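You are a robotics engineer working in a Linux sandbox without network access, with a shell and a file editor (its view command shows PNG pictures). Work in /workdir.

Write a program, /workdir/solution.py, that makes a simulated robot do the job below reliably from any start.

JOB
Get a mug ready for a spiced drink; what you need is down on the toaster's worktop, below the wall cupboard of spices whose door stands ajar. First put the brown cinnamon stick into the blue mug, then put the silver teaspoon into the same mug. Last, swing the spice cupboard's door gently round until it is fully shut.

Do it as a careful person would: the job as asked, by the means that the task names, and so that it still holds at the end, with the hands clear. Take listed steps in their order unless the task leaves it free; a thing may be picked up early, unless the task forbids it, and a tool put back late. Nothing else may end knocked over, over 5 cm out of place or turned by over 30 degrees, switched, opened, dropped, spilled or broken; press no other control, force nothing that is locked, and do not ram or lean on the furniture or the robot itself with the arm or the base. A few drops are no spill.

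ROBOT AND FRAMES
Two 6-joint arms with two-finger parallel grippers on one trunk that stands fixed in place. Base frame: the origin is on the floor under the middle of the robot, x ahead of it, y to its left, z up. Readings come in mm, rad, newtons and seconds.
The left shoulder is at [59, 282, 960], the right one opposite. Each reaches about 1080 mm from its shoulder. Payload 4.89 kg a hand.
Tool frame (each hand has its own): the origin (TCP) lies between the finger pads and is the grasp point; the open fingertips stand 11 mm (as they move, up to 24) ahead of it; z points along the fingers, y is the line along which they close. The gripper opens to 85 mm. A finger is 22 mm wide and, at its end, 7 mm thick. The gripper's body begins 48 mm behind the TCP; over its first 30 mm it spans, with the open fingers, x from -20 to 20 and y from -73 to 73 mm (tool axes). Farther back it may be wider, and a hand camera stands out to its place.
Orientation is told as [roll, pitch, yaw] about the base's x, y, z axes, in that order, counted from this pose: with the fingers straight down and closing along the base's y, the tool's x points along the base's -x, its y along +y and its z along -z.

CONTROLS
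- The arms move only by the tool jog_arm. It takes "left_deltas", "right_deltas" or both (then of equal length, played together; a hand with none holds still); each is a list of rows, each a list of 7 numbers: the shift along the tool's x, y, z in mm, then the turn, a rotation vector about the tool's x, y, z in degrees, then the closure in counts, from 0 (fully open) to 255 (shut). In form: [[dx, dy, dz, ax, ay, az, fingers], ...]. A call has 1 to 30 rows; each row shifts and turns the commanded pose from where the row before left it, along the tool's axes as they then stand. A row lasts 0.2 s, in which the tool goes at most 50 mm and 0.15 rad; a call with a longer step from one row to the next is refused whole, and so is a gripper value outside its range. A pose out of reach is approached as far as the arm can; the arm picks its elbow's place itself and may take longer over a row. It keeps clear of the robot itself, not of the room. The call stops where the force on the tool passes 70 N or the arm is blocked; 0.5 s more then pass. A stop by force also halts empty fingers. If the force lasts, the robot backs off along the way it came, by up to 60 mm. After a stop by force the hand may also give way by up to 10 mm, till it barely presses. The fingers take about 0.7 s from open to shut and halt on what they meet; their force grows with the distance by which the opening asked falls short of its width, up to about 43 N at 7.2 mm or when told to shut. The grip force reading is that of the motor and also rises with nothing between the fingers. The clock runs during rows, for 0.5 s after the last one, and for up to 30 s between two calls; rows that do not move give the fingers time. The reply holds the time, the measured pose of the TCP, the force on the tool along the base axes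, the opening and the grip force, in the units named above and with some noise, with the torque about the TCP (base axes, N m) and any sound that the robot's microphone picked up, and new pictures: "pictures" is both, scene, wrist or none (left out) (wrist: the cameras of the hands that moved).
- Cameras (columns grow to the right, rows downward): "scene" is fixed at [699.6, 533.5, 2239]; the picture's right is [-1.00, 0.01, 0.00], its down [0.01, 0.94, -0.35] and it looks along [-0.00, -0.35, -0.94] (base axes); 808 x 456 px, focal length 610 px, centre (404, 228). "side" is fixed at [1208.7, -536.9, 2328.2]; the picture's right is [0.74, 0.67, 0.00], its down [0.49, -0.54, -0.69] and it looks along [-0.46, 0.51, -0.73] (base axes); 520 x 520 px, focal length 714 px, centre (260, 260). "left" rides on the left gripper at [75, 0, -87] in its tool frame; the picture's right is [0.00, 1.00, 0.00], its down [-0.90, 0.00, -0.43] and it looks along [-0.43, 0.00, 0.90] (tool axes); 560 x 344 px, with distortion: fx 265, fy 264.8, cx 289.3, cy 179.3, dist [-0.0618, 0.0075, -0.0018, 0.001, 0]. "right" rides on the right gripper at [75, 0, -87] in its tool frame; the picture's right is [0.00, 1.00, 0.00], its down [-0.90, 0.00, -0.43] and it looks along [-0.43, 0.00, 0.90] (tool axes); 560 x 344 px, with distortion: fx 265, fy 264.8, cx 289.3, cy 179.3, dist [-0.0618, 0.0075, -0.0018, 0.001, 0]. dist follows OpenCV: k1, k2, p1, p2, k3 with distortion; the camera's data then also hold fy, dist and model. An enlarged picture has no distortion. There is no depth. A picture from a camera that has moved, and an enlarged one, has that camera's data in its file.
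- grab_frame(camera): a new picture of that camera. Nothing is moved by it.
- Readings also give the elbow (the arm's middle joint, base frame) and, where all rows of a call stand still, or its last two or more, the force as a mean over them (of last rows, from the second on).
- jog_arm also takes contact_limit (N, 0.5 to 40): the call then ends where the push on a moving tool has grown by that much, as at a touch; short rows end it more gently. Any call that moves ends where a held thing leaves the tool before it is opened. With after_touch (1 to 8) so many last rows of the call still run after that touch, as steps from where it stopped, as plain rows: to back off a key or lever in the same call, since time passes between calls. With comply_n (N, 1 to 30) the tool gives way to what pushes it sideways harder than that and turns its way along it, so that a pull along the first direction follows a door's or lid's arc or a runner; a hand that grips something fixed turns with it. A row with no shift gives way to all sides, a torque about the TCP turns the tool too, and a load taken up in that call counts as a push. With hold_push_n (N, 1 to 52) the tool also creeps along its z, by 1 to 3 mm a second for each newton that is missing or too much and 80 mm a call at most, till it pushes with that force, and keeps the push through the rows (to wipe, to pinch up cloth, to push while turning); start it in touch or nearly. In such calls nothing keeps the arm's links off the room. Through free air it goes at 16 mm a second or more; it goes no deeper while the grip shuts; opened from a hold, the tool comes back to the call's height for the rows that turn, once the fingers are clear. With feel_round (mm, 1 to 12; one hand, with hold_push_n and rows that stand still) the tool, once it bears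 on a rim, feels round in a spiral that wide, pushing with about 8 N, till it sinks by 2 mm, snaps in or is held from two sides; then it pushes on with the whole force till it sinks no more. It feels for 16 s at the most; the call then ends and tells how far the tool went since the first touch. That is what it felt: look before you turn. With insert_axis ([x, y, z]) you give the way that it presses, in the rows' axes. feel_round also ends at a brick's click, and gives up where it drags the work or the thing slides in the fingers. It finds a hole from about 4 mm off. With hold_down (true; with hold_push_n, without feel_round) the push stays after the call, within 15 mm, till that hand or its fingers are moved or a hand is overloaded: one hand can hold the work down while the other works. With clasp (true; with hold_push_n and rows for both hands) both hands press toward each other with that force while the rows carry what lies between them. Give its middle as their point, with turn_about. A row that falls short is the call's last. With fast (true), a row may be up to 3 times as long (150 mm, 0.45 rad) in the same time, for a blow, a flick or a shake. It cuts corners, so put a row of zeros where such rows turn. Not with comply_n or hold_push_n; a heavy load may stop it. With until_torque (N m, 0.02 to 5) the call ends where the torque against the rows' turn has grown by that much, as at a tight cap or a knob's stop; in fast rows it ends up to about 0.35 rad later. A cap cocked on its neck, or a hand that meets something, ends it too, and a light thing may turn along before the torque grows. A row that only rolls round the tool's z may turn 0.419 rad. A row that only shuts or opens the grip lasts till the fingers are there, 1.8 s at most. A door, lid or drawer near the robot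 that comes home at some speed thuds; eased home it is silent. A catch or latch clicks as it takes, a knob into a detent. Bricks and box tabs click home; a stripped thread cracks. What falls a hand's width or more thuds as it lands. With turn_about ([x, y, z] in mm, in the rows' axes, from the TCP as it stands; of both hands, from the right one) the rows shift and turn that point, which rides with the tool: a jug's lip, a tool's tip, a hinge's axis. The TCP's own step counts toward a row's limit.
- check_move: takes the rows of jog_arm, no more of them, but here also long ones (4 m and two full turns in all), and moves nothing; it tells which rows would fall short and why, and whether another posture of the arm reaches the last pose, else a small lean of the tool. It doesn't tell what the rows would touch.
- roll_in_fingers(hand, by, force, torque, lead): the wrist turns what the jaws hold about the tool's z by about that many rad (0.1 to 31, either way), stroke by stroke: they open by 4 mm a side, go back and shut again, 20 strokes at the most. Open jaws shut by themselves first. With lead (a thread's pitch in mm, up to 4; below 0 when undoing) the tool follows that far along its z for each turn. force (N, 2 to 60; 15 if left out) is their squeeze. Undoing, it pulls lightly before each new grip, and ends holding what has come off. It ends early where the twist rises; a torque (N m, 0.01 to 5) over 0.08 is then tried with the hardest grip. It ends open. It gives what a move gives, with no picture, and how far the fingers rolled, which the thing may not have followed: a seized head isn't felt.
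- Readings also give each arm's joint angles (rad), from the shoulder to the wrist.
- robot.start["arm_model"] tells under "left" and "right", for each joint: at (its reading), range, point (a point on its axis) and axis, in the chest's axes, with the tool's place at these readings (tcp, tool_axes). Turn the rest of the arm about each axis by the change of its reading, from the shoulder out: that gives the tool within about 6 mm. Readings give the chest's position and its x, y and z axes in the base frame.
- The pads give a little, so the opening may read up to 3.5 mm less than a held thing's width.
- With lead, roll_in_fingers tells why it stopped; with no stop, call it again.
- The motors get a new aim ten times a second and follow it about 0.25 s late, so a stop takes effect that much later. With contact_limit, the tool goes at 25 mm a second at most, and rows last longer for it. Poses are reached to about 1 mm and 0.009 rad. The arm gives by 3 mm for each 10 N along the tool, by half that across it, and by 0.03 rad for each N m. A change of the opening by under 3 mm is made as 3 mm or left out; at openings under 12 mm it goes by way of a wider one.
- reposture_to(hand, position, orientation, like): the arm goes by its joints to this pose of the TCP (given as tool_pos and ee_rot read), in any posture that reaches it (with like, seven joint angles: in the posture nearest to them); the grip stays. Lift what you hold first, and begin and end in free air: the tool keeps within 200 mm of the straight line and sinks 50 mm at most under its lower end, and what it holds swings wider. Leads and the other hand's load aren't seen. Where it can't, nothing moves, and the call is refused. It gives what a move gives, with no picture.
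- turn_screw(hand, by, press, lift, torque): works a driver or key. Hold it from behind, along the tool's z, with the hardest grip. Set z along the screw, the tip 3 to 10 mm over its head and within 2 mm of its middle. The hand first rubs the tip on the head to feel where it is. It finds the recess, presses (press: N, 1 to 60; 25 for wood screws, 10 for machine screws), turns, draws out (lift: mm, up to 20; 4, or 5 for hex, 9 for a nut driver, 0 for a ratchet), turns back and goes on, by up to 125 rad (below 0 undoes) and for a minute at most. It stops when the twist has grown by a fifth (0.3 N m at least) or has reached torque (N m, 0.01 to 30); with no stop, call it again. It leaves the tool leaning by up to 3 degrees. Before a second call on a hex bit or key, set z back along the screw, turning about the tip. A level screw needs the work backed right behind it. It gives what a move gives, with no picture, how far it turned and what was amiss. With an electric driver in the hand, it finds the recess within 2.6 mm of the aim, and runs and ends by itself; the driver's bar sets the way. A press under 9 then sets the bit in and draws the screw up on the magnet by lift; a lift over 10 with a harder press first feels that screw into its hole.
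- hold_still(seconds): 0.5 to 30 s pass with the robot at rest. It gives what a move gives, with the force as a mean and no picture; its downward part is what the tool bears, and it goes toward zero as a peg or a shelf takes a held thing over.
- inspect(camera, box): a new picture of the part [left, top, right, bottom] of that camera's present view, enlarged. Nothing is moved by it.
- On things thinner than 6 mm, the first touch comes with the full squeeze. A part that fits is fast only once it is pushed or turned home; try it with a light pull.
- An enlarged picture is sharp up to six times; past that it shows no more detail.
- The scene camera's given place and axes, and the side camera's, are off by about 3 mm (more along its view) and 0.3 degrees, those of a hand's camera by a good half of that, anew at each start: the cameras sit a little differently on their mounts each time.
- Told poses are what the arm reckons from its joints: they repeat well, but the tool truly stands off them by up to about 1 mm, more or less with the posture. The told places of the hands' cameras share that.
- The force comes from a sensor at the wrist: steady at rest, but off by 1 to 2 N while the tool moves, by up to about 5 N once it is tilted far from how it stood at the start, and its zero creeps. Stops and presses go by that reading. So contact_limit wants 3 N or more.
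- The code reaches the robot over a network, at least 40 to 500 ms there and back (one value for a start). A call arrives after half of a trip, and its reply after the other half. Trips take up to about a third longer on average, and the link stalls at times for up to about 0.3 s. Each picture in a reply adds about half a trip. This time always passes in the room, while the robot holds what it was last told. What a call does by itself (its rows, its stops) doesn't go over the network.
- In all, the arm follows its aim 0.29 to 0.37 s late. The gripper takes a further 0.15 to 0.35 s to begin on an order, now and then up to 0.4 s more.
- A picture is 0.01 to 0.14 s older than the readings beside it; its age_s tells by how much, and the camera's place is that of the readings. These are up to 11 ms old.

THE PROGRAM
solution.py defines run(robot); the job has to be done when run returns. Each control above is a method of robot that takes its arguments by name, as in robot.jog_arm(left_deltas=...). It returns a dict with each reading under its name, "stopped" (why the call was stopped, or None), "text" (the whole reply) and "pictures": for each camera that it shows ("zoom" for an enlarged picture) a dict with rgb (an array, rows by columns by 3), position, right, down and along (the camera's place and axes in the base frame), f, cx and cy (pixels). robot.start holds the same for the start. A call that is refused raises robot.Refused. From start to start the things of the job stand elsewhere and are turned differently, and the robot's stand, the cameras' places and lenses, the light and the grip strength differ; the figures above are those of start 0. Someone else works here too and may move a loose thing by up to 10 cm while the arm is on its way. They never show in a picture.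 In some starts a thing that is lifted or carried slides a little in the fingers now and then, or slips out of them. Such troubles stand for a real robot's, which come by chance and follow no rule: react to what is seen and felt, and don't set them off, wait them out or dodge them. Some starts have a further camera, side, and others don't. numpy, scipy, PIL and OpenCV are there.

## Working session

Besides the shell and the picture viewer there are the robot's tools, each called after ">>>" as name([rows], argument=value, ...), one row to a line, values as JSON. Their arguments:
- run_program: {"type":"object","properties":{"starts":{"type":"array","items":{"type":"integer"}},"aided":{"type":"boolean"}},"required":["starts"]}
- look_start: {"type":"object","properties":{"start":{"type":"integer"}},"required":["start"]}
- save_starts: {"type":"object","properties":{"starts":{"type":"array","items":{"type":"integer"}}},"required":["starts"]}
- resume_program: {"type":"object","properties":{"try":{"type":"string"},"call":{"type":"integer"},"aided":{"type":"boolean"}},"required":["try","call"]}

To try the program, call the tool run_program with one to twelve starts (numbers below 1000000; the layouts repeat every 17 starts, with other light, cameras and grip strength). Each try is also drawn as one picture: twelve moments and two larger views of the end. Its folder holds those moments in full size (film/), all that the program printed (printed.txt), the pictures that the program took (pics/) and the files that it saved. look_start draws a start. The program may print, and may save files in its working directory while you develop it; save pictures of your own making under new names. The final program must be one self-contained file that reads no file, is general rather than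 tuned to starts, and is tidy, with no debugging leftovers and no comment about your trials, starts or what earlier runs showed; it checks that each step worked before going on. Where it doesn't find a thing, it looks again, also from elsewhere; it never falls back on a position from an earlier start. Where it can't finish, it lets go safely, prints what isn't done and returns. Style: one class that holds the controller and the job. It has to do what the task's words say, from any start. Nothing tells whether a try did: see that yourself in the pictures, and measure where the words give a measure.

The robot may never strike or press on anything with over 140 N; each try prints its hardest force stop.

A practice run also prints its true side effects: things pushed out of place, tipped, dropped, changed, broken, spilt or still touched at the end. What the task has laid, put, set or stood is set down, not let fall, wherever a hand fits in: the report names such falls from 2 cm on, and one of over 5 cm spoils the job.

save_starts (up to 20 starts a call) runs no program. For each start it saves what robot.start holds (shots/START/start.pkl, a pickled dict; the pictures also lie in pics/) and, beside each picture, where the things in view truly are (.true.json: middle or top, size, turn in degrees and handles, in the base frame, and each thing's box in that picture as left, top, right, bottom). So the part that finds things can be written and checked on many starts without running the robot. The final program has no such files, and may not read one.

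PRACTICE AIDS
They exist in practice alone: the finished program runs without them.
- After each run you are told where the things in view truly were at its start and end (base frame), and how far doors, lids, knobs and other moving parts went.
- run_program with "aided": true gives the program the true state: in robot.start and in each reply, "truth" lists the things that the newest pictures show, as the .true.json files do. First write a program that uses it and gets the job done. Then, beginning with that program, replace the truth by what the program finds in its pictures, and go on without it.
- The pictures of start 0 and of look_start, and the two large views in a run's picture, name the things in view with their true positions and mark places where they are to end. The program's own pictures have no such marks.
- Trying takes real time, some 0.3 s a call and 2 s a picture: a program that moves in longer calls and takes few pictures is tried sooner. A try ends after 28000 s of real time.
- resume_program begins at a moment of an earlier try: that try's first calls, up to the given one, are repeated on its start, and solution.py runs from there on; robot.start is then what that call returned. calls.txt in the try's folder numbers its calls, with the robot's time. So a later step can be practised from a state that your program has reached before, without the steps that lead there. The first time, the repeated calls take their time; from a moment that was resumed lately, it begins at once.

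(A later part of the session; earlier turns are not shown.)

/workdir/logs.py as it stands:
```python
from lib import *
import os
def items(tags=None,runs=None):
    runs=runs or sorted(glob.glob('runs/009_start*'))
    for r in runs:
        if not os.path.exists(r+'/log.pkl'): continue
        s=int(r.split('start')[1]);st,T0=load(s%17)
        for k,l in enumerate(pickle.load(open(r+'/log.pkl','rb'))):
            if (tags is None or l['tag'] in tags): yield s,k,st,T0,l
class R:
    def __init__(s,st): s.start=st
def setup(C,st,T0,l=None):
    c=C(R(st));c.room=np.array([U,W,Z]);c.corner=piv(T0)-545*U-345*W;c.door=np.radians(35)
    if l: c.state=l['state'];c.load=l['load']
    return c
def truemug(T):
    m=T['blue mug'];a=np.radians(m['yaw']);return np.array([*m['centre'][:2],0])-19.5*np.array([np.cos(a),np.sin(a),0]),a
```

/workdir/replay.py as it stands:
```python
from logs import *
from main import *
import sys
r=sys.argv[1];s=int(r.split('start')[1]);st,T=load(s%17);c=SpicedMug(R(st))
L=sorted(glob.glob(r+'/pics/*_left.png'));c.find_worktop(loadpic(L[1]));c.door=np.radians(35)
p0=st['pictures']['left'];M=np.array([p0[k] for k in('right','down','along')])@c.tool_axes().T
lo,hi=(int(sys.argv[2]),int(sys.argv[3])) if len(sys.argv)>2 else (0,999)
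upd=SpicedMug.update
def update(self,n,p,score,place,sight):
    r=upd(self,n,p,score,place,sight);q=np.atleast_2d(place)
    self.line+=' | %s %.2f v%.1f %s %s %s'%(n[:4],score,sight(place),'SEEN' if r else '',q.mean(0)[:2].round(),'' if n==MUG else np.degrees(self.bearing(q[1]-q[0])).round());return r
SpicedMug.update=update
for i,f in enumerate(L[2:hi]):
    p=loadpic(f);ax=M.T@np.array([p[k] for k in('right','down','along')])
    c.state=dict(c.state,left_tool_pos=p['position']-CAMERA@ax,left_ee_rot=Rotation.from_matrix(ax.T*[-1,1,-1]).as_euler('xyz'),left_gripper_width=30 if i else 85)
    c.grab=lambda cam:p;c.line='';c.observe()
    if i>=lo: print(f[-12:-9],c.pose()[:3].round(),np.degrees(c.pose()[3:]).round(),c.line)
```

```bash
cd /workdir && sed -n 700,1030p solution.py
```

```text
            if not same and name == MUG:
                self.handle_votes[:] = 0
            return True
        if gone:
            self.places.pop(name, None)
        return False

    def observe(self):
        """Update the places of the mug and the lying things by a new picture; gives it, and the names seen in it."""
        picture, grid, seen = self.grab("left"), self.grid((-50, -50), WORKTOP + (50, 90), 1.0), []
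        self.trace_worktop(picture)

        def share(clear, points):
            cells = (self.to_room(points)[:, :2] - grid[0, 0]).T[::-1]
            return map_coordinates(np.float32(clear), cells, order=0).mean()

        score, place, clear = self.find_mug(picture, grid)
        if self.update(MUG, picture, score, place, lambda at: share(clear, at + MUG_RADIUS * self.way(CIRCLE))):
            seen.append(MUG)
            handles = place + self.way(CIRCLE)[:, None] * HANDLE_LINE[:, :1] + HANDLE_LINE[:, 1:] * UP
            beside = ~self.on_mug(picture, handles, 3, place)
            self.handle_votes += ((self.blueness(picture, handles)[0] - 0.3) * beside).mean(1)
        lying = [name for name in self.waiting if self.load is None or name != self.load[0]]
        maps = self.contrasts(picture, grid) if lying else None
        for name in lying:
            score, ends = self.find_lying(name, grid, *maps[name])
            if self.update(name, picture, score, ends, lambda at: share(maps[name][1], np.linspace(*at, 20))):
                seen.append(name)
        return picture, seen

    def shows_in_mug(self, name, picture):
        """Whether a picture from over the mug shows the stick's brown in it, or a strip across its rim and beyond."""
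        def rings(radii):
            return self.places[MUG] + MUG_RIM * UP + np.multiply.outer(radii, self.way(np.arange(180) * np.pi / 90))

        def spread(values, cells):
            return np.max([np.roll(values, shift) for shift in range(-cells, cells + 1)], 0)

        if name == STICK:
            logs, clear = self.colours(picture, rings(np.sqrt(np.linspace(1, 33 ** 2, 30))))
            return (clear & (logs[..., 0] - logs[..., 1] > self.tint(picture, 1, 80) + 0.12)).mean() > 0.01
        blue, clear = self.blueness(picture, rings(np.arange(33.0, 42.0)))
        covered = spread(np.where(clear, blue, 1).max(0), 2) < 0.5
        logs, clear = self.colours(picture, rings(np.arange(45.0, 56.0)))
        strip = np.minimum(*(np.linalg.norm(logs - np.roll(logs, shift, 1), axis=-1) for shift in (-10, 10)))
        return (covered & (spread(np.median(strip * clear, 0), 3) > 0.3)).any()

    # ---------------------------------------------------------------- moving

    def jog(self, rows, **options):
        """Play rows with the present opening and note what has changed; tells why the arm stopped."""
        fingers = round(255 * (1 - self.gap / WIDEST))
        self.state = self.robot.jog_arm(left_deltas=[[*map(float, row), fingers] for row in rows], **options)
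        self.heading = self.pose()[3]
        self.clicked |= "click" in str(self.state.get("heard"))
        if not self.holding():
            self.load = None
        return self.state["stopped"]

    def set_gap(self, gap):
        self.gap = gap
        self.jog(np.zeros((4, 6)))

    def holding(self):
        return self.gap + 1 < self.reading("gripper_width") < 16

    def follow(self, path, step=26.0, **options):
        """Go along a path, at most a step a row and easing in and out of long ones; tells whether it fell short."""
        path = np.vstack([self.pose(), path])
        moves = np.diff(path, axis=0)
        lengths = np.maximum(np.linalg.norm(moves[:, :3], axis=1), 260 * np.linalg.norm(moves[:, 3:], axis=1))
        done = np.r_[0, np.cumsum(lengths + 1e-6)]
        calls = int(np.ceil(done[-1] / (26 * step)))
        count = int(np.ceil(done[-1] / calls / step)) + (4 if step > 8 else 0)
        pace = np.minimum(np.minimum(np.arange(count), np.arange(count)[::-1]) + 1, 3 if step > 8 else 1)
        for call in range(calls):
            marks = done[-1] * (call + np.cumsum(pace) / pace.sum()) / calls
            place, axes, rows = self.reading("tool_pos"), self.tool_axes(), []
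            for pose in np.stack([np.interp(marks, done, column) for column in path.T], 1):
                turn = Rotation.from_matrix(axes @ self.axes(pose).T).as_rotvec(degrees=True)
                rows.append([*axes @ (pose[:3] - place), *turn])
                place, axes = pose[:3], self.axes(pose)
            if self.jog(rows, **options) or np.linalg.norm((self.pose() - pose) * SPAN) > 12:
                return True
        return False

    def go(self, goal):
        """Go to a pose by a free way; tells whether the hand got there."""
        for _ in range(3):
            path = self.plan(self.pose(), goal)
            if path is None:
                return False
            if not self.follow(path) and np.linalg.norm((self.pose() - goal) * SPAN) < 6:
                return True
        return False

    def touch_down(self, pose):
        """Sink from the hover until the fingertips feel the worktop; tells whether nothing else was in the way."""
        self.follow([pose + 5 * RISE], step=5, contact_limit=6)
        if self.pose()[2] > pose[2] + 7:
            return False
        if not self.follow([pose - 4 * RISE], step=0.7, contact_limit=4):
            self.follow([pose], step=2)
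        return self.pose()[2] < pose[2] + 3

    def rise(self):
        self.follow([self.pose() + HOVER * RISE], step=10)

    # ---------------------------------------------------------------- the job

    def find_room(self):
        """Find the worktop, if need be with the hand drawn back and turned, and then the door."""
        home, turns = self.pose(), [0.0, 0.5, -0.5]
        while not self.find_worktop(self.grab("left")):
            if not turns:
                raise RuntimeError("the worktop is not in sight")
            self.follow([home + [-90, 0, 0, turns.pop(0), 0.2]])
        self.observe()
        pictures, views = self.room_pictures(), list(DOOR_VIEWS)
        self.door = self.find_door(pictures)
        while self.door is None:
            if not views:
                raise RuntimeError("the cupboard's door is not in sight")
            spot, *view = views.pop(0)
            if self.go(self.viewpoint(self.from_room(*spot, DOOR_FOOT), *view)):
                pictures.append(self.grab("left"))
                self.door = self.find_door(pictures) or self.find_door(pictures[-1:])

    def go_close(self, name, turns=TURNS):
        """Bring the camera close over a thing; tells whether it got there."""
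        spot = np.atleast_2d(self.places[name]).mean(0) + (MUG_RIM if name == MUG else TOP) * UP
        return self.go(self.viewpoint(spot, 180 if name == MUG else 220, turns, LEANS))

    def search(self, name, first_view=0):
        """Look over the worktop until the thing's place is known, and look closer if that is in doubt."""
        if MUG not in self.places:
            over_rim = self.clearance(self.pose(), self.gap, self.load)[1]
            self.go(self.pose() + max(20 - over_rim, 0) * RISE)
        for spot, *view in [(None,)] + VIEWS[first_view:] + VIEWS[:first_view]:
            if spot and self.go(self.viewpoint(self.from_room(*spot, TOP), *view)):
                self.observe()
            if name in self.places and self.doubt[name] > SURE and self.go_close(name):
                self.observe()
            if name in self.places:
                return True
        return False

    def look_into_mug(self, turns=TURNS):
        """A picture from right over the mug, which is followed if it has moved."""
        for offset in (0, 0, 30, -30, 60, -60):
            if MUG not in self.places and not self.search(MUG):
                break
            aim = self.places[MUG]
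            if self.go_close(MUG, turns + offset):
                picture, seen = self.observe()
                if MUG not in seen:
                    self.places.pop(MUG, None)
                elif np.linalg.norm(self.places[MUG] - aim) < 25:
                    return picture
        raise RuntimeError(f"the {MUG} can't be looked into")

    def is_in_mug(self, name):
        return any(self.shows_in_mug(name, self.look_into_mug(TURNS + turn)) for turn in (0, 60, -60))

    def approach(self, name, grips):
        """Hover over the first grip that the arm can get to and aim anew; gives its pose and load, or None."""
        ends = self.places[name]
        for _, pose, load in grips[:4]:
            if self.go(pose + HOVER * RISE):
                break
        else:
            self.places.pop(name)
            return None
        self.observe()
        found = self.places.get(name)
        if found is None or np.abs(found - ends).max() > 15:
            return None
        turn = self.wrap(self.bearing(found[1] - found[0]) - self.bearing(ends[1] - ends[0]))
        spin = Rotation.from_rotvec(turn * UP)
        pose = np.array([*found.mean(0) + spin.apply(pose[:3] - ends.mean(0)), pose[3] + turn, pose[4]])
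        if MUG not in self.places or self.room_to_grip(pose[None], name)[0] < 6:
            return None
        del self.places[name]
        self.follow([pose + HOVER * RISE], step=8)
        return pose, load

    def pick(self, name, grips):
        """Take the thing with one of these grips; tells whether it is held."""
        aim = self.approach(name, grips)
        if aim is None:
            return False
        if self.touch_down(aim[0]):
            self.picked_at, self.load = aim
            self.set_gap(SQUEEZE[name])
            if self.load is None:
                self.set_gap(OPEN)
            else:
                self.stood.discard(name)
        self.rise()
        return self.load is not None

    def drag_out(self, name):
        """Draw a thing that the open hand can't get at into the open, under the shut fingertips."""
        shift = self.way_out(name)
        holds = self.any_grips(name, np.linspace(8, LENGTH[name] - 12, 5), range(-75, 91, 15))
        holds = [hold for hold in holds[:200] if self.room_to_grip(hold[1][None] + shift, name)[0] > 10]
        if not holds:
            raise RuntimeError(f"the hand has no room to take the {name}")
        aim = self.approach(name, holds)
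        if aim is not None:
            self.set_gap(SHUT)
            if not self.follow([aim[0] + 16 * RISE], step=5, contact_limit=6):
                self.follow([aim[0]], step=0.7, contact_limit=4)
                pressed = self.pose() - 2 * RISE
                self.follow([pressed, pressed + shift], step=3, contact_limit=20)
            self.rise()

    def lay_down(self, pose):
        """Lay the load on the worktop at this pose, or else right below, and take the hand off it."""
        arrived = any(self.go(pose + height * RISE) for height in (HOVER, 4 * HOVER))
        if self.load is not None:
            self.touch_down(pose if arrived else self.pose() - (self.pose()[2] - TOP - TIP) * RISE)
            self.load = None
            self.set_gap(OPEN)
            self.rise()

    def move_aside(self, name):
        """Lay a thing that can't be taken by its tail where it can."""
        grips = self.any_grips(name, (12, 25, 37) if name == STICK else (16, 35, 55, 75), [0, -14, 14, -26, 26])
        if not grips:
            self.drag_out(name)
        elif self.pick(name, grips):
            place = self.better_place(self.picked_at, self.load)
            self.lay_down(self.picked_at if place is None else place)

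    def come_over_mug(self):
        """Look at the mug once more and bring the load over it; gives the path down, or None."""
        heading = self.insertion(self.load)[0][0, 3]
        self.look_into_mug(TURNS + np.degrees(heading - self.bearing(self.places[MUG] - self.base)))
        if self.load is None:
            return None
        path, cost = self.insertion(self.load)
        return path if cost < 1e3 and self.go(path[0]) and self.load is not None else None

    def stand_in_mug(self):
        """Lower the load into the mug until its tip bears, let go and draw back."""
        name, tip, _ = self.load
        for sideways in (0, 9, -9, 0):
            path = self.come_over_mug()
            if path is None:
                break
            path[:, :3] += np.outer(np.linspace(0, sideways, len(path)), self.axes(path[0])[1])
            if not self.follow(path[1:-1], step=4, contact_limit=4):
                self.follow([path[-1], path[-1] - 5 * RISE], step=1.2, contact_limit=3)
            pose = self.pose()
            if self.load is None or pose[2] + (tip @ self.axes(pose))[2] < MUG_FLOOR + 25:
                self.load = None
                self.stood.add(name)
                self.set_gap(LOOSE)
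            self.follow(np.vstack([path[path[:, 2] > pose[2] + 3][::-1], path[:1]]), step=8)
            if self.load is None:
                break
        if self.load is not None:
            self.lay_down(self.picked_at)

    def put_in_mug(self, name):
        """Get one thing into the mug, starting afresh whenever it has been moved or has slipped.

        Late attempts begin their search from other views, in case the first one misleads.
        """
        for attempt in range(20):
            self.gap = OPEN
            if MUG not in self.places or self.doubt[MUG] > SURE:
                self.look_into_mug()
            for thing in reversed(self.waiting):
                self.search(thing, max(attempt - 3, 0) % len(VIEWS))
            if name not in self.places:
                if name in self.stood or self.is_in_mug(name):
                    return
                raise RuntimeError(f"the {name} is not to be found")
            if MUG not in self.places:
                continue
            grips = self.tail_grips(name)
            if not grips:
                self.move_aside(name)
            elif self.pick(name, grips):
                self.stand_in_mug()
                self.gap = OPEN
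                if name in self.stood and self.is_in_mug(name):
                    return
        raise RuntimeError(f"the {name} could not be held")

    def shut_door(self):
        """Push the door round with the fingertips until it is felt and seen to be home, and draw back."""
        self.gap = SHUT
        self.door = self.find_door(self.room_pictures()) or self.door
        for force in (8, 16, 28, 40):
            hold = self.door_hold()
            if not self.go(self.at_door(self.door, 45, *hold)):
                raise RuntimeError("the arm has no free way to the door")
            self.clicked = False
            arc = [self.at_door(angle, 0, *hold) for angle in np.linspace(self.door, np.radians(4), 12)]
            if not self.follow(arc, step=4, contact_limit=force):
                self.follow([self.at_door(0.0, -28, *hold)], step=1.5, contact_limit=force)
            short = (self.pose() - self.at_door(0.0, 0, *hold))[:3] @ self.door_axes(0.0)[1]
            felt = np.arcsin(np.clip(short / hold[0], 0, 1))
            self.follow([self.at_door(felt, 120, *hold)], step=15)
            seen = self.find_door(self.room_pictures())
            if abs(short) < 22 and (self.clicked or force > 8 and seen is None):
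                return
            self.door = seen or max(felt, np.radians(4))
        raise RuntimeError("the door does not go home")

    def run(self):
        steps = [f"put the {name} into the {MUG}" for name in self.waiting] + ["shut the spice cupboard's door"]
        try:
            self.find_room()
            while self.waiting:
                self.put_in_mug(self.waiting[0])
                self.stood.add(self.waiting[0])
                self.places.pop(self.waiting.pop(0), None)
                steps.pop(0)
            self.shut_door()
        except (RuntimeError, self.robot.Refused) as trouble:
            print(f"Not done: {'; '.join(steps)}. Reason: {trouble}.")
            if self.load is not None:
                self.lay_down(self.picked_at)


def run(robot):
    SpicedMug(robot).run()
```

```bash
cd /workdir && ls runs/029_start5012 && cat runs/029_start5012/printed.txt; timeout 500 python replay.py runs/029_start5012 | sed -E 's/\| (blue|cinn|teas) 0\.[0-9]+ v[0-9.]+  \[[^]]*\] *[-0-9.]* ?//g' | cut -c1-150
```

```text
calls.txt
film
film.png
pics
printed.txt
solution.py
002 [ 512.  281. 1229.] [-0. -0.]  | blue 0.77 v1.0 SEEN [674. 225.]  | cinn 0.89 v1.0 SEEN [736. 419.] 22.0 | teas 0.59 v0.7 SEEN [845. 144.] -24.0
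006 [ 642.  235. 1083.] [-18.  35.]  | blue 1.03 v1.0 SEEN [673. 225.]  | cinn 0.99 v1.0 SEEN [735. 420.] 22.0 
009 [ 824.  150. 1000.] [-20.  25.]  | teas 0.66 v0.8 SEEN [842. 145.] -23.0
013 [700. 403. 976.] [-151.  -42.]  | cinn 0.96 v1.0 SEEN [738. 419.] 22.0 
025 [ 601.  248. 1116.] [-17.  35.]  | blue 0.90 v1.0 SEEN [673. 226.]  | cinn 0.62 v1.0 SEEN [917. 161.] -16.0 
036 [ 642.  235. 1083.] [-18.  35.]  | blue 1.04 v1.0 SEEN [673. 225.]  
039 [834. 149. 974.] [-23.   0.]  | teas 0.55 v0.8 SEEN [780. 165.] -22.0
041 [ 760.  172. 1001.] [-20.  25.]  
044 [827. 146. 975.] [-22.  -0.]  | teas 0.60 v0.8 SEEN [780. 165.] -22.0
053 [ 655.  224. 1087.] [ 3. 25.]  | blue 0.89 v1.0 SEEN [673. 225.]  
060 [ 654.  224. 1087.] [ 3. 25.]  | blue 0.89 v1.0 SEEN [673. 225.]  
067 [ 656.  224. 1087.] [ 2. 25.]  | blue 0.87 v1.0 SEEN [673. 225.]  
073 [ 655.  224. 1087.] [ 2. 25.]  | blue 0.87 v1.0 SEEN [673. 225.]  
086 [ 595.  295. 1083.] [12. 35.]  | blue 0.99 v1.0 SEEN [673. 225.]  
088 [ 549.  358. 1057.] [-7. 15.]  
091 [ 749.  170. 1019.] [-20.  25.]  
093 [ 862.  301. 1010.] [-9. 35.]  
095 [ 785.  418. 1025.] [ 0. 15.]  
098 [ 666.  537. 1057.] [11. 15.]  
100 [ 764.  206. 1051.] [72. 35.]  | blue 0.91 v0.8 SEEN [676. 221.]  
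104 [ 712.  435. 1081.] [-73.  15.]  | teas 0.47 v0.6 SEEN [773. 171.] 155.0
106 [ 767.  173. 1003.] [-19.  15.]  | teas 0.48 v0.6 SEEN [772. 170.] -22.0
109 [772. 169. 976.] [-22. -15.]  | teas 0.79 v0.9 SEEN [775. 168.] -22.0
111 [815. 150. 976.] [-22. -10.]  | teas 0.82 v0.9 SEEN [775. 168.] -22.0
119 [ 548.  359. 1056.] [-7. 15.]  
122 [ 748.  169. 1019.] [-20.  25.]  
124 [ 862.  300. 1011.] [-8. 35.]  
126 [ 786.  418. 1025.] [ 0. 15.]  
128 [ 668.  538. 1056.] [11. 15.]  
131 [ 764.  206. 1054.] [72. 35.]  | blue 0.93 v0.8 SEEN [675. 221.]  
134 [ 713.  435. 1083.] [-73.  15.]  | teas 0.44 v0.8 SEEN [781. 170.] -26.0
137 [ 717.  146. 1050.] [21. 25.]  | blue 1.06 v1.0 SEEN [673. 223.]  | teas 0.67 v1.0 SEEN [775. 166.] -22.0
139 [822. 147. 974.] [-22.   0.]  | teas 0.68 v0.9 SEEN [783. 166.] -22.0
147 [ 656.  223. 1089.] [ 2. 25.]  | blue 0.88 v1.0 SEEN [673. 225.]  
153 [ 655.  224. 1087.] [ 3. 25.]  | blue 0.88 v1.0 SEEN [673. 225.]  
159 [ 655.  224. 1087.] [ 2. 25.]  | blue 0.89 v1.0 SEEN [673. 225.]  
165 [ 655.  224. 1087.] [ 2. 25.]  | blue 0.88 v1.0 SEEN [674. 225.]  
176 [ 749.  170. 1020.] [-20.  25.]  
178 [ 863.  299. 1011.] [-9. 35.]  
180 [ 787.  418. 1024.] [-0. 15.]  
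182 [ 669.  537. 1058.] [11. 15.]  
185 [ 764.  206. 1052.] [72. 35.]  | blue 0.92 v0.8 SEEN [676. 222.]  
188 [ 712.  435. 1081.] [-73.  15.]  | teas 0.39 v0.6 SEEN [775. 173.] -26.0
191 [ 766.  174. 1002.] [-19.  15.]  | teas 0.45 v0.6 SEEN [771. 172.] -23.0
193 [773. 171. 977.] [-23. -15.]  | teas 0.78 v0.9 SEEN [774. 170.] -23.0
195 [815. 152. 976.] [-23. -10.]  | teas 0.79 v0.9 SEEN [775. 170.] -23.0
204 [ 640.  220. 1108.] [ 2. 25.]  | blue 0.81 v1.0 SEEN [674. 225.]  
210 [ 602.  248. 1117.] [-17.  35.]  | blue 0.94 v1.0 SEEN [674. 226.]  
213 [ 619.  176. 1116.] [42. 35.]  | blue 0.98 v1.0 SEEN [673. 223.]  | teas 0.44 v0.9 SEEN [904. 328.] 20.0
```

```bash
cd /workdir && cut -c1-220 runs/029_start5012/calls.txt | sed -n 1,190p; ls runs/029_start5012/pics | head -100
```

```text
1 0.1 s grab_frame
2 0.7 s grab_frame
3 2.0 s grab_frame
4 2.5 s grab_frame
5 6.4 s jog_arm
6 6.6 s grab_frame
7 11.4 s jog_arm
8 11.6 s grab_frame
9 18.0 s jog_arm
10 22.5 s jog_arm
11 22.8 s grab_frame
12 24.8 s jog_arm
13 27.3 s jog_arm
14 30.6 s jog_arm
15 33.1 s jog_arm
16 35.7 s jog_arm
17 41.0 s jog_arm
18 45.7 s jog_arm
19 45.9 s grab_frame
20 49.6 s jog_arm
21 54.9 s jog_arm
22 59.8 s jog_arm
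23 61.8 s jog_arm
24 65.5 s jog_arm
25 67.9 s jog_arm
26 68.1 s grab_frame
27 74.8 s jog_arm
28 75.0 s grab_frame
29 79.3 s jog_arm
30 79.6 s grab_frame
31 84.8 s jog_arm
32 85.0 s grab_frame
33 86.9 s jog_arm
34 89.2 s jog_arm
35 92.8 s jog_arm
36 95.1 s jog_arm
37 97.7 s jog_arm
38 103.7 s jog_arm
39 104.0 s grab_frame
40 108.7 s jog_arm
41 114.1 s jog_arm
42 117.2 s jog_arm
43 121.6 s jog_arm
44 121.8 s grab_frame
45 126.5 s jog_arm
46 132.1 s jog_arm
47 135.1 s jog_arm
48 139.3 s jog_arm
49 139.5 s grab_frame
50 144.2 s jog_arm
51 149.5 s jog_arm
52 152.6 s jog_arm
53 156.9 s jog_arm
54 157.2 s grab_frame
55 161.8 s jog_arm
56 167.2 s jog_arm
57 170.3 s jog_arm
58 175.9 s jog_arm
59 178.1 s jog_arm
60 181.0 s jog_arm
61 183.1 s jog_arm
62 185.8 s jog_arm
63 190.7 s jog_arm
64 191.0 s grab_frame
65 194.7 s jog_arm
66 195.0 s grab_frame
67 200.2 s jog_arm
68 200.5 s grab_frame
69 204.8 s jog_arm
70 205.1 s grab_frame
71 209.0 s jog_arm
72 209.2 s grab_frame
73 213.4 s jog_arm
74 213.6 s grab_frame
75 220.1 s jog_arm
76 220.3 s grab_frame
77 226.0 s jog_arm
78 230.4 s jog_arm
79 230.7 s grab_frame
80 237.3 s jog_arm
81 237.5 s grab_frame
82 243.5 s jog_arm
83 243.7 s grab_frame
84 248.1 s jog_arm
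85 248.3 s grab_frame
86 250.2 s jog_arm
87 252.4 s jog_arm
88 256.1 s jog_arm
89 258.3 s jog_arm
90 260.8 s jog_arm
91 267.0 s jog_arm
92 267.2 s grab_frame
93 272.6 s jog_arm
94 272.8 s grab_frame
95 277.2 s jog_arm
96 277.5 s grab_frame
97 281.6 s jog_arm
98 281.9 s grab_frame
99 286.0 s jog_arm
100 286.3 s grab_frame
101 292.5 s jog_arm
102 292.7 s grab_frame
103 298.3 s jog_arm
104 302.8 s jog_arm
105 303.0 s grab_frame
106 310.0 s jog_arm
107 310.2 s grab_frame
108 316.2 s jog_arm
109 316.4 s grab_frame
110 318.3 s jog_arm
111 320.8 s jog_arm
112 324.4 s jog_arm
113 326.6 s jog_arm
114 329.3 s jog_arm
115 335.6 s jog_arm
116 335.8 s grab_frame
117 340.5 s jog_arm
118 345.5 s jog_arm
119 348.1 s jog_arm
120 352.6 s jog_arm
121 352.8 s grab_frame
122 357.3 s jog_arm
123 362.1 s jog_arm
124 364.8 s jog_arm
125 369.2 s jog_arm
126 369.5 s grab_frame
127 374.1 s jog_arm
128 378.7 s jog_arm
129 381.4 s jog_arm
130 385.7 s jog_arm
131 386.0 s grab_frame
132 390.5 s jog_arm
133 395.0 s jog_arm
134 397.4 s jog_arm
135 402.8 s jog_arm
136 405.1 s jog_arm
137 408.3 s jog_arm
138 410.4 s jog_arm
139 413.0 s jog_arm
140 416.2 s jog_arm
141 416.4 s grab_frame
142 420.9 s jog_arm
143 421.1 s grab_frame
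144 425.3 s jog_arm
145 425.5 s grab_frame
146 429.6 s jog_arm
147 429.9 s grab_frame
148 435.9 s jog_arm
149 436.2 s grab_frame
150 441.8 s jog_arm
151 446.2 s jog_arm
152 446.5 s grab_frame
153 452.7 s jog_arm
154 453.0 s grab_frame
155 458.7 s jog_arm
156 459.0 s grab_frame
157 463.4 s jog_arm
158 463.6 s grab_frame
159 465.5 s jog_arm
160 467.8 s jog_arm
161 471.2 s jog_arm
162 473.4 s jog_arm
163 476.1 s jog_arm
164 482.4 s jog_arm
165 486.9 s jog_arm
166 487.1 s grab_frame
167 491.3 s jog_arm
168 497.4 s jog_arm
169 499.3 s jog_arm
170 502.5 s jog_arm
171 505.6 s jog_arm
172 505.8 s grab_frame
173 510.8 s jog_arm
174 511.0 s grab_frame
175 512.1 s grab_frame
176 512.5 s grab_frame
177 517.0 s jog_arm
178 522.4 s jog_arm
179 527.9 s jog_arm
180 533.4 s jog_arm
181 538.1 s jog_arm
182 539.7 s jog_arm
183 543.1 s jog_arm
184 543.4 s grab_frame
185 543.8 s grab_frame
000_left.json
000_left.png
000_right.json
000_right.png
000_scene.json
000_scene.png
000_side.json
000_side.png
001_left.json
001_left.png
002_left.json
002_left.png
003_scene.json
003_scene.png
004_side.json
004_side.png
006_left.json
006_left.png
009_left.json
009_left.png
013_left.json
013_left.png
025_left.json
025_left.png
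036_left.json
036_left.png
039_left.json
039_left.png
041_left.json
041_left.png
044_left.json
044_left.png
053_left.json
053_left.png
060_left.json
060_left.png
067_left.json
067_left.png
073_left.json
073_left.png
086_left.json
086_left.png
088_left.json
088_left.png
091_left.json
091_left.png
093_left.json
093_left.png
095_left.json
095_left.png
098_left.json
098_left.png
100_left.json
100_left.png
104_left.json
104_left.png
106_left.json
106_left.png
109_left.json
109_left.png
111_left.json
111_left.png
119_left.json
119_left.png
122_left.json
122_left.png
124_left.json
124_left.png
126_left.json
126_left.png
128_left.json
128_left.png
131_left.json
131_left.png
134_left.json
134_left.png
137_left.json
137_left.png
139_left.json
139_left.png
147_left.json
147_left.png
153_left.json
153_left.png
159_left.json
159_left.png
165_left.json
165_left.png
176_left.json
176_left.png
178_left.json
178_left.png
180_left.json
180_left.png
182_left.json
182_left.png
185_left.json
185_left.png
188_left.json
188_left.png
```

View /workdir/runs/029_start5012/film.png

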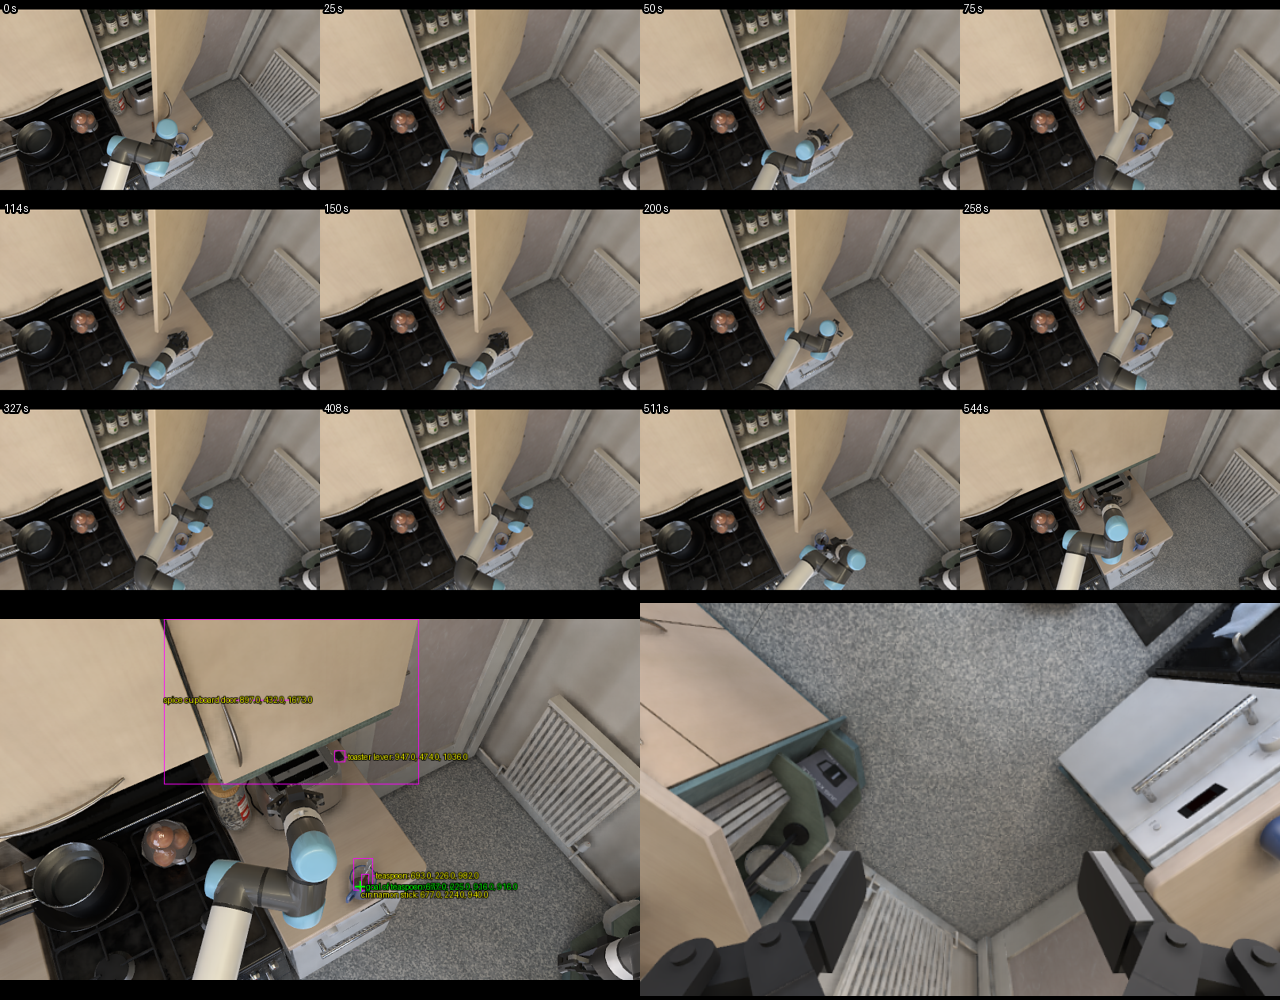

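```bash
cd /workdir && python -c "
import cv2,numpy as np
ims=[cv2.imread(f'runs/029_start5012/pics/{n:03d}_left.png') for n in (44,53,60,73,139,147,165,195,204)]
for im,n in zip(ims,(44,53,60,73,139,147,165,195,204)): cv2.putText(im,str(n),(5,20),0,0.7,(0,255,255),2)
cv2.imwrite('v5.png',np.vstack([np.hstack(ims[i:i+3]) for i in (0,3,6)]))
"; cat dev.py; cat replay.py
```

```text
import pickle, time
class Dev(SpicedMug):
    def __init__(self,robot):
        self.log=[];self.T={};self.out=open('dev.txt','w');super().__init__(robot);self.truth(robot.start);self.t0=time.time()
    def p(self,*a): print(*a,file=self.out,flush=True)
    def truth(self,r):
        T={t['name']:t for t in r.get('truth',[])}
        for n in (STICK,SPOON,MUG):
            if n in T and n in self.T and (self.load is None or self.load[0]!=n) and np.abs(np.array(T[n]['centre'])-self.T[n]['centre']).max()>2.5: self.p('   CHANGED',n,self.T[n]['centre'],self.T[n]['yaw'],'->',T[n]['centre'],T[n]['yaw'],T[n]['tilt'])
        if 'spice cupboard door' in T and 'spice cupboard door' in self.T and abs(T['spice cupboard door']['now']-self.T['spice cupboard door']['now'])>.15: self.p('   DOORMOVED',T['spice cupboard door']['now'])
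        self.T.update(T);self.fresh=T;return T
    def err(self,n,place):
        if n not in self.T: return ''
        t=self.T[n];a=np.radians(t['yaw']);c=np.array([*t['centre'][:2],0]);d=self.way(a)
        if n==MUG: return 'e%.1f'%np.linalg.norm(place-c+19.5*d)
        e=place.mean(0)-c;b=self.bearing(place[1]-place[0])-a;b=self.wrap(b) if n==SPOON else self.wrap(2*b)/2
        return 'e%.1f,%.1f,%.0f'%(e@d,np.cross(d,e)[2],np.degrees(b))
    def update(self,n,picture,score,place,sight):
        had=n in self.places;r=super().update(n,picture,score,place,sight)
        self.line+=' | %s %.2f v%.1f %s %s'%(n[:4],score,sight(place),'SEEN' if r else 'LOST' if had and n not in self.places else '',self.err(n,place) if score>.3 else '')
        return r
    def grab(self,camera):
        r=self.robot.grab_frame(camera=camera);self.truth(r);picture=r['pictures'][camera]
        import sys
        f=sys._getframe(1)
        while f.f_code.co_name in('observe','<listcomp>'): f=f.f_back
        self.tag=f.f_code.co_name
        if camera=='left': self.log.append(dict(tag=self.tag,pic=picture,T=dict(self.T),pose=self.pose(),gap=float(self.reading('gripper_width')),load=self.load,waiting=list(self.waiting),state={k:v for k,v in self.state.items() if k not in('pictures','arm_model')}))
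        return picture
    def observe(self):
        self.line='';r=super().observe();self.p('  OBS%d'%(len(self.log)-1),self.tag,self.line);return r
    def inhand(self):
        n,tip,tail=self.load
        if n not in self.fresh: return ''
        ax=self.tool_axes();t=self.T[n];d=(tail-tip)@ax
        return 'HELD d %s tilt %.0f'%((ax@(t['centre']-self.reading('tool_pos'))-(tip+tail)/2).round(0),t['tilt']-abs(np.degrees(np.arcsin(d[2]/LENGTH[n]))))
    def jog(self,rows,**o):
        s=super().jog(rows,**o);self.truth(self.state)
        import sys
        f=sys._getframe(1)
        while f.f_code.co_name in('follow','go','set_gap','rise','<genexpr>'): f=f.f_back
        self.p('t%.0f'%self.state['time'],f.f_code.co_name,len(rows),self.pose()[:3].round(0),np.degrees(self.pose()[3:]).round(0),'w',self.reading('gripper_width'),self.reading('gripper_force'),(s or '')[11:75],self.state.get('heard') or '',self.inhand() if self.load else '')
        return s
    def plan(self,a,b):
        r=super().plan(a,b)
        if r is None: self.p('  NO PLAN',b.round(2),self.clearance(np.array([a,b]),self.gap,self.load).round().tolist())
        return r
    def pick(self,name,grips):
        self.p('PICK',name,'cost %.0f'%grips[0][0],np.degrees(grips[0][1][3:]).round(),'room %.0f'%self.room_to_grip(grips[0][1][None],name)[0]);r=super().pick(name,grips);self.p('PICKED',r);return r
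    def shows_in_mug(self,n,p):
        r=super().shows_in_mug(n,p);self.p('INMUG',n,r,self.T.get(n,{}).get('centre'));return r
    def find_door(self,pics):
        r=super().find_door(pics);sup=sum(self.door_support(p) for p in pics)+0*OPENINGS;a=OPENINGS[sup.argmax()]
        self.p('DOOR',len(pics),None if r is None else np.degrees(r).round(1),'best %.1f %.0f rival %.0f'%(np.degrees(a),sup.max(),sup[abs(OPENINGS-a)>np.radians(8)].max()));return r
def run(robot):
    d=Dev(robot)
    try: d.run()
    finally:
        pickle.dump(d.log,open('log.pkl','wb'));d.out.close()
        print('obs',len(d.log),'t',d.state['time'],'picks',open('dev.txt').read().count('PICKED'))
from logs import *
from main import *
import sys
r=sys.argv[1];s=int(r.split('start')[1]);st,T=load(s%17);c=SpicedMug(R(st))
L=sorted(glob.glob(r+'/pics/*_left.png'));c.find_worktop(loadpic(L[1]));c.door=np.radians(35)
p0=st['pictures']['left'];M=np.array([p0[k] for k in('right','down','along')])@c.tool_axes().T
lo,hi=(int(sys.argv[2]),int(sys.argv[3])) if len(sys.argv)>2 else (0,999)
upd=SpicedMug.update
def update(self,n,p,score,place,sight):
    r=upd(self,n,p,score,place,sight);q=np.atleast_2d(place)
    self.line+=' | %s %.2f v%.1f %s %s %s'%(n[:4],score,sight(place),'SEEN' if r else '',q.mean(0)[:2].round(),'' if n==MUG else np.degrees(self.bearing(q[1]-q[0])).round());return r
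SpicedMug.update=update
for i,f in enumerate(L[2:hi]):
    p=loadpic(f);ax=M.T@np.array([p[k] for k in('right','down','along')])
    c.state=dict(c.state,left_tool_pos=p['position']-CAMERA@ax,left_ee_rot=Rotation.from_matrix(ax.T*[-1,1,-1]).as_euler('xyz'),left_gripper_width=30 if i else 85)
    c.grab=lambda cam:p;c.line='';c.observe()
    if i>=lo: print(f[-12:-9],c.pose()[:3].round(),np.degrees(c.pose()[3:]).round(),c.line)
```

View /workdir/v5.png

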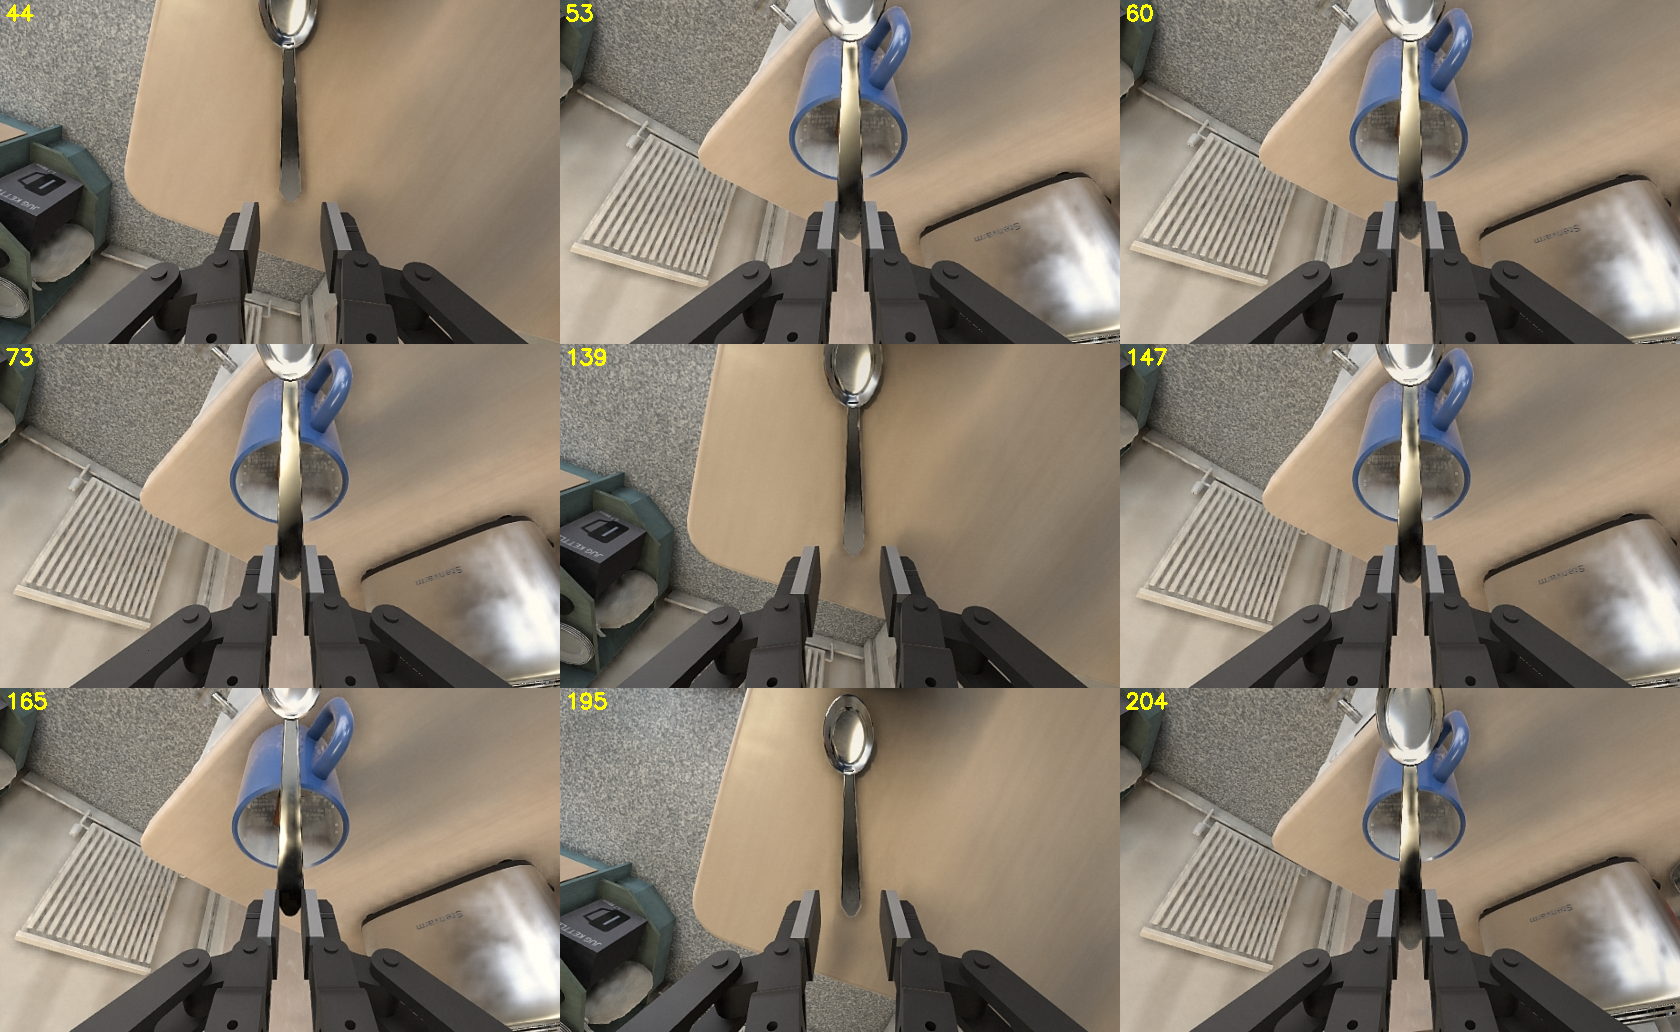

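```bash
cd /workdir && cp main.py main_v5.py && cat main.py dev.py > solution.py
```

```text
(no output)
```

>>> run_program(starts=[5012], aided=true)

```text
start 5012: the program ran to its end; ended at 247 s after 84 calls; force stops 0; side effects: none; picture: runs/030_start5012/film.png
truly, at the start (base frame, mm): cinnamon stick middle [737.0, 420.0, 914.0], turned -158.0 degrees; tea mug top [676.0, 225.0, 916.0], turned 156.0 degrees; teaspoon middle [844.0, 144.0, 913.0], turned -24.0 degrees; spice cupboard door middle [820.0, 295.0, 1673.0], turned to 35.0 degrees (shut 0.0, open 100.0); blue mug middle [659.0, 232.0, 956.0], turned 156.0 degrees; cooker front right burner knob middle [400.0, 424.0, 818.0], turned to 0.0 degrees (shut 0.0, open 170.0)
truly, at the end (base frame, mm): cinnamon stick middle [687.0, 223.0, 951.0], turned -16.0 degrees; tea mug top [676.0, 225.0, 916.0], turned 156.0 degrees; teaspoon middle [687.0, 222.0, 973.0], turned -14.0 degrees; spice cupboard door middle [897.0, 432.0, 1673.0], turned to -0.0 degrees (shut 0.0, open 100.0); toaster lever middle [947.0, 474.0, 1036.0], slid to -0.0 (shut 0.0, open 76.0)
truly, parts that move: spice cupboard door turns from 0 (shut) to 100 (open) degrees: 35 at the start, -0 to 35 on the way, -0 at the end; cooker front right burner knob turns from 0 (shut) to 170 (open) degrees: 0 at the start, 0 to 0 on the way, 0 at the end; dishwasher program dial turns from 0 (shut) to 240 (open) degrees: 0 at the start, 0 to 0 on the way, 0 at the end; dishwasher start button slides from 0 (shut) to 2 (open) mm: -0 at the start, -0 to -0 on the way, -0 at the end; toaster lever slides from 0 (shut) to 76 (open) mm: -0 at the start, -0 to -0 on the way, -0 at the end; cooker back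 right burner knob turns from 0 (shut) to 170 (open) degrees: -0 at the start, -0 to -0 on the way, -0 at the end
obs 17 t 246.3 picks 4
```

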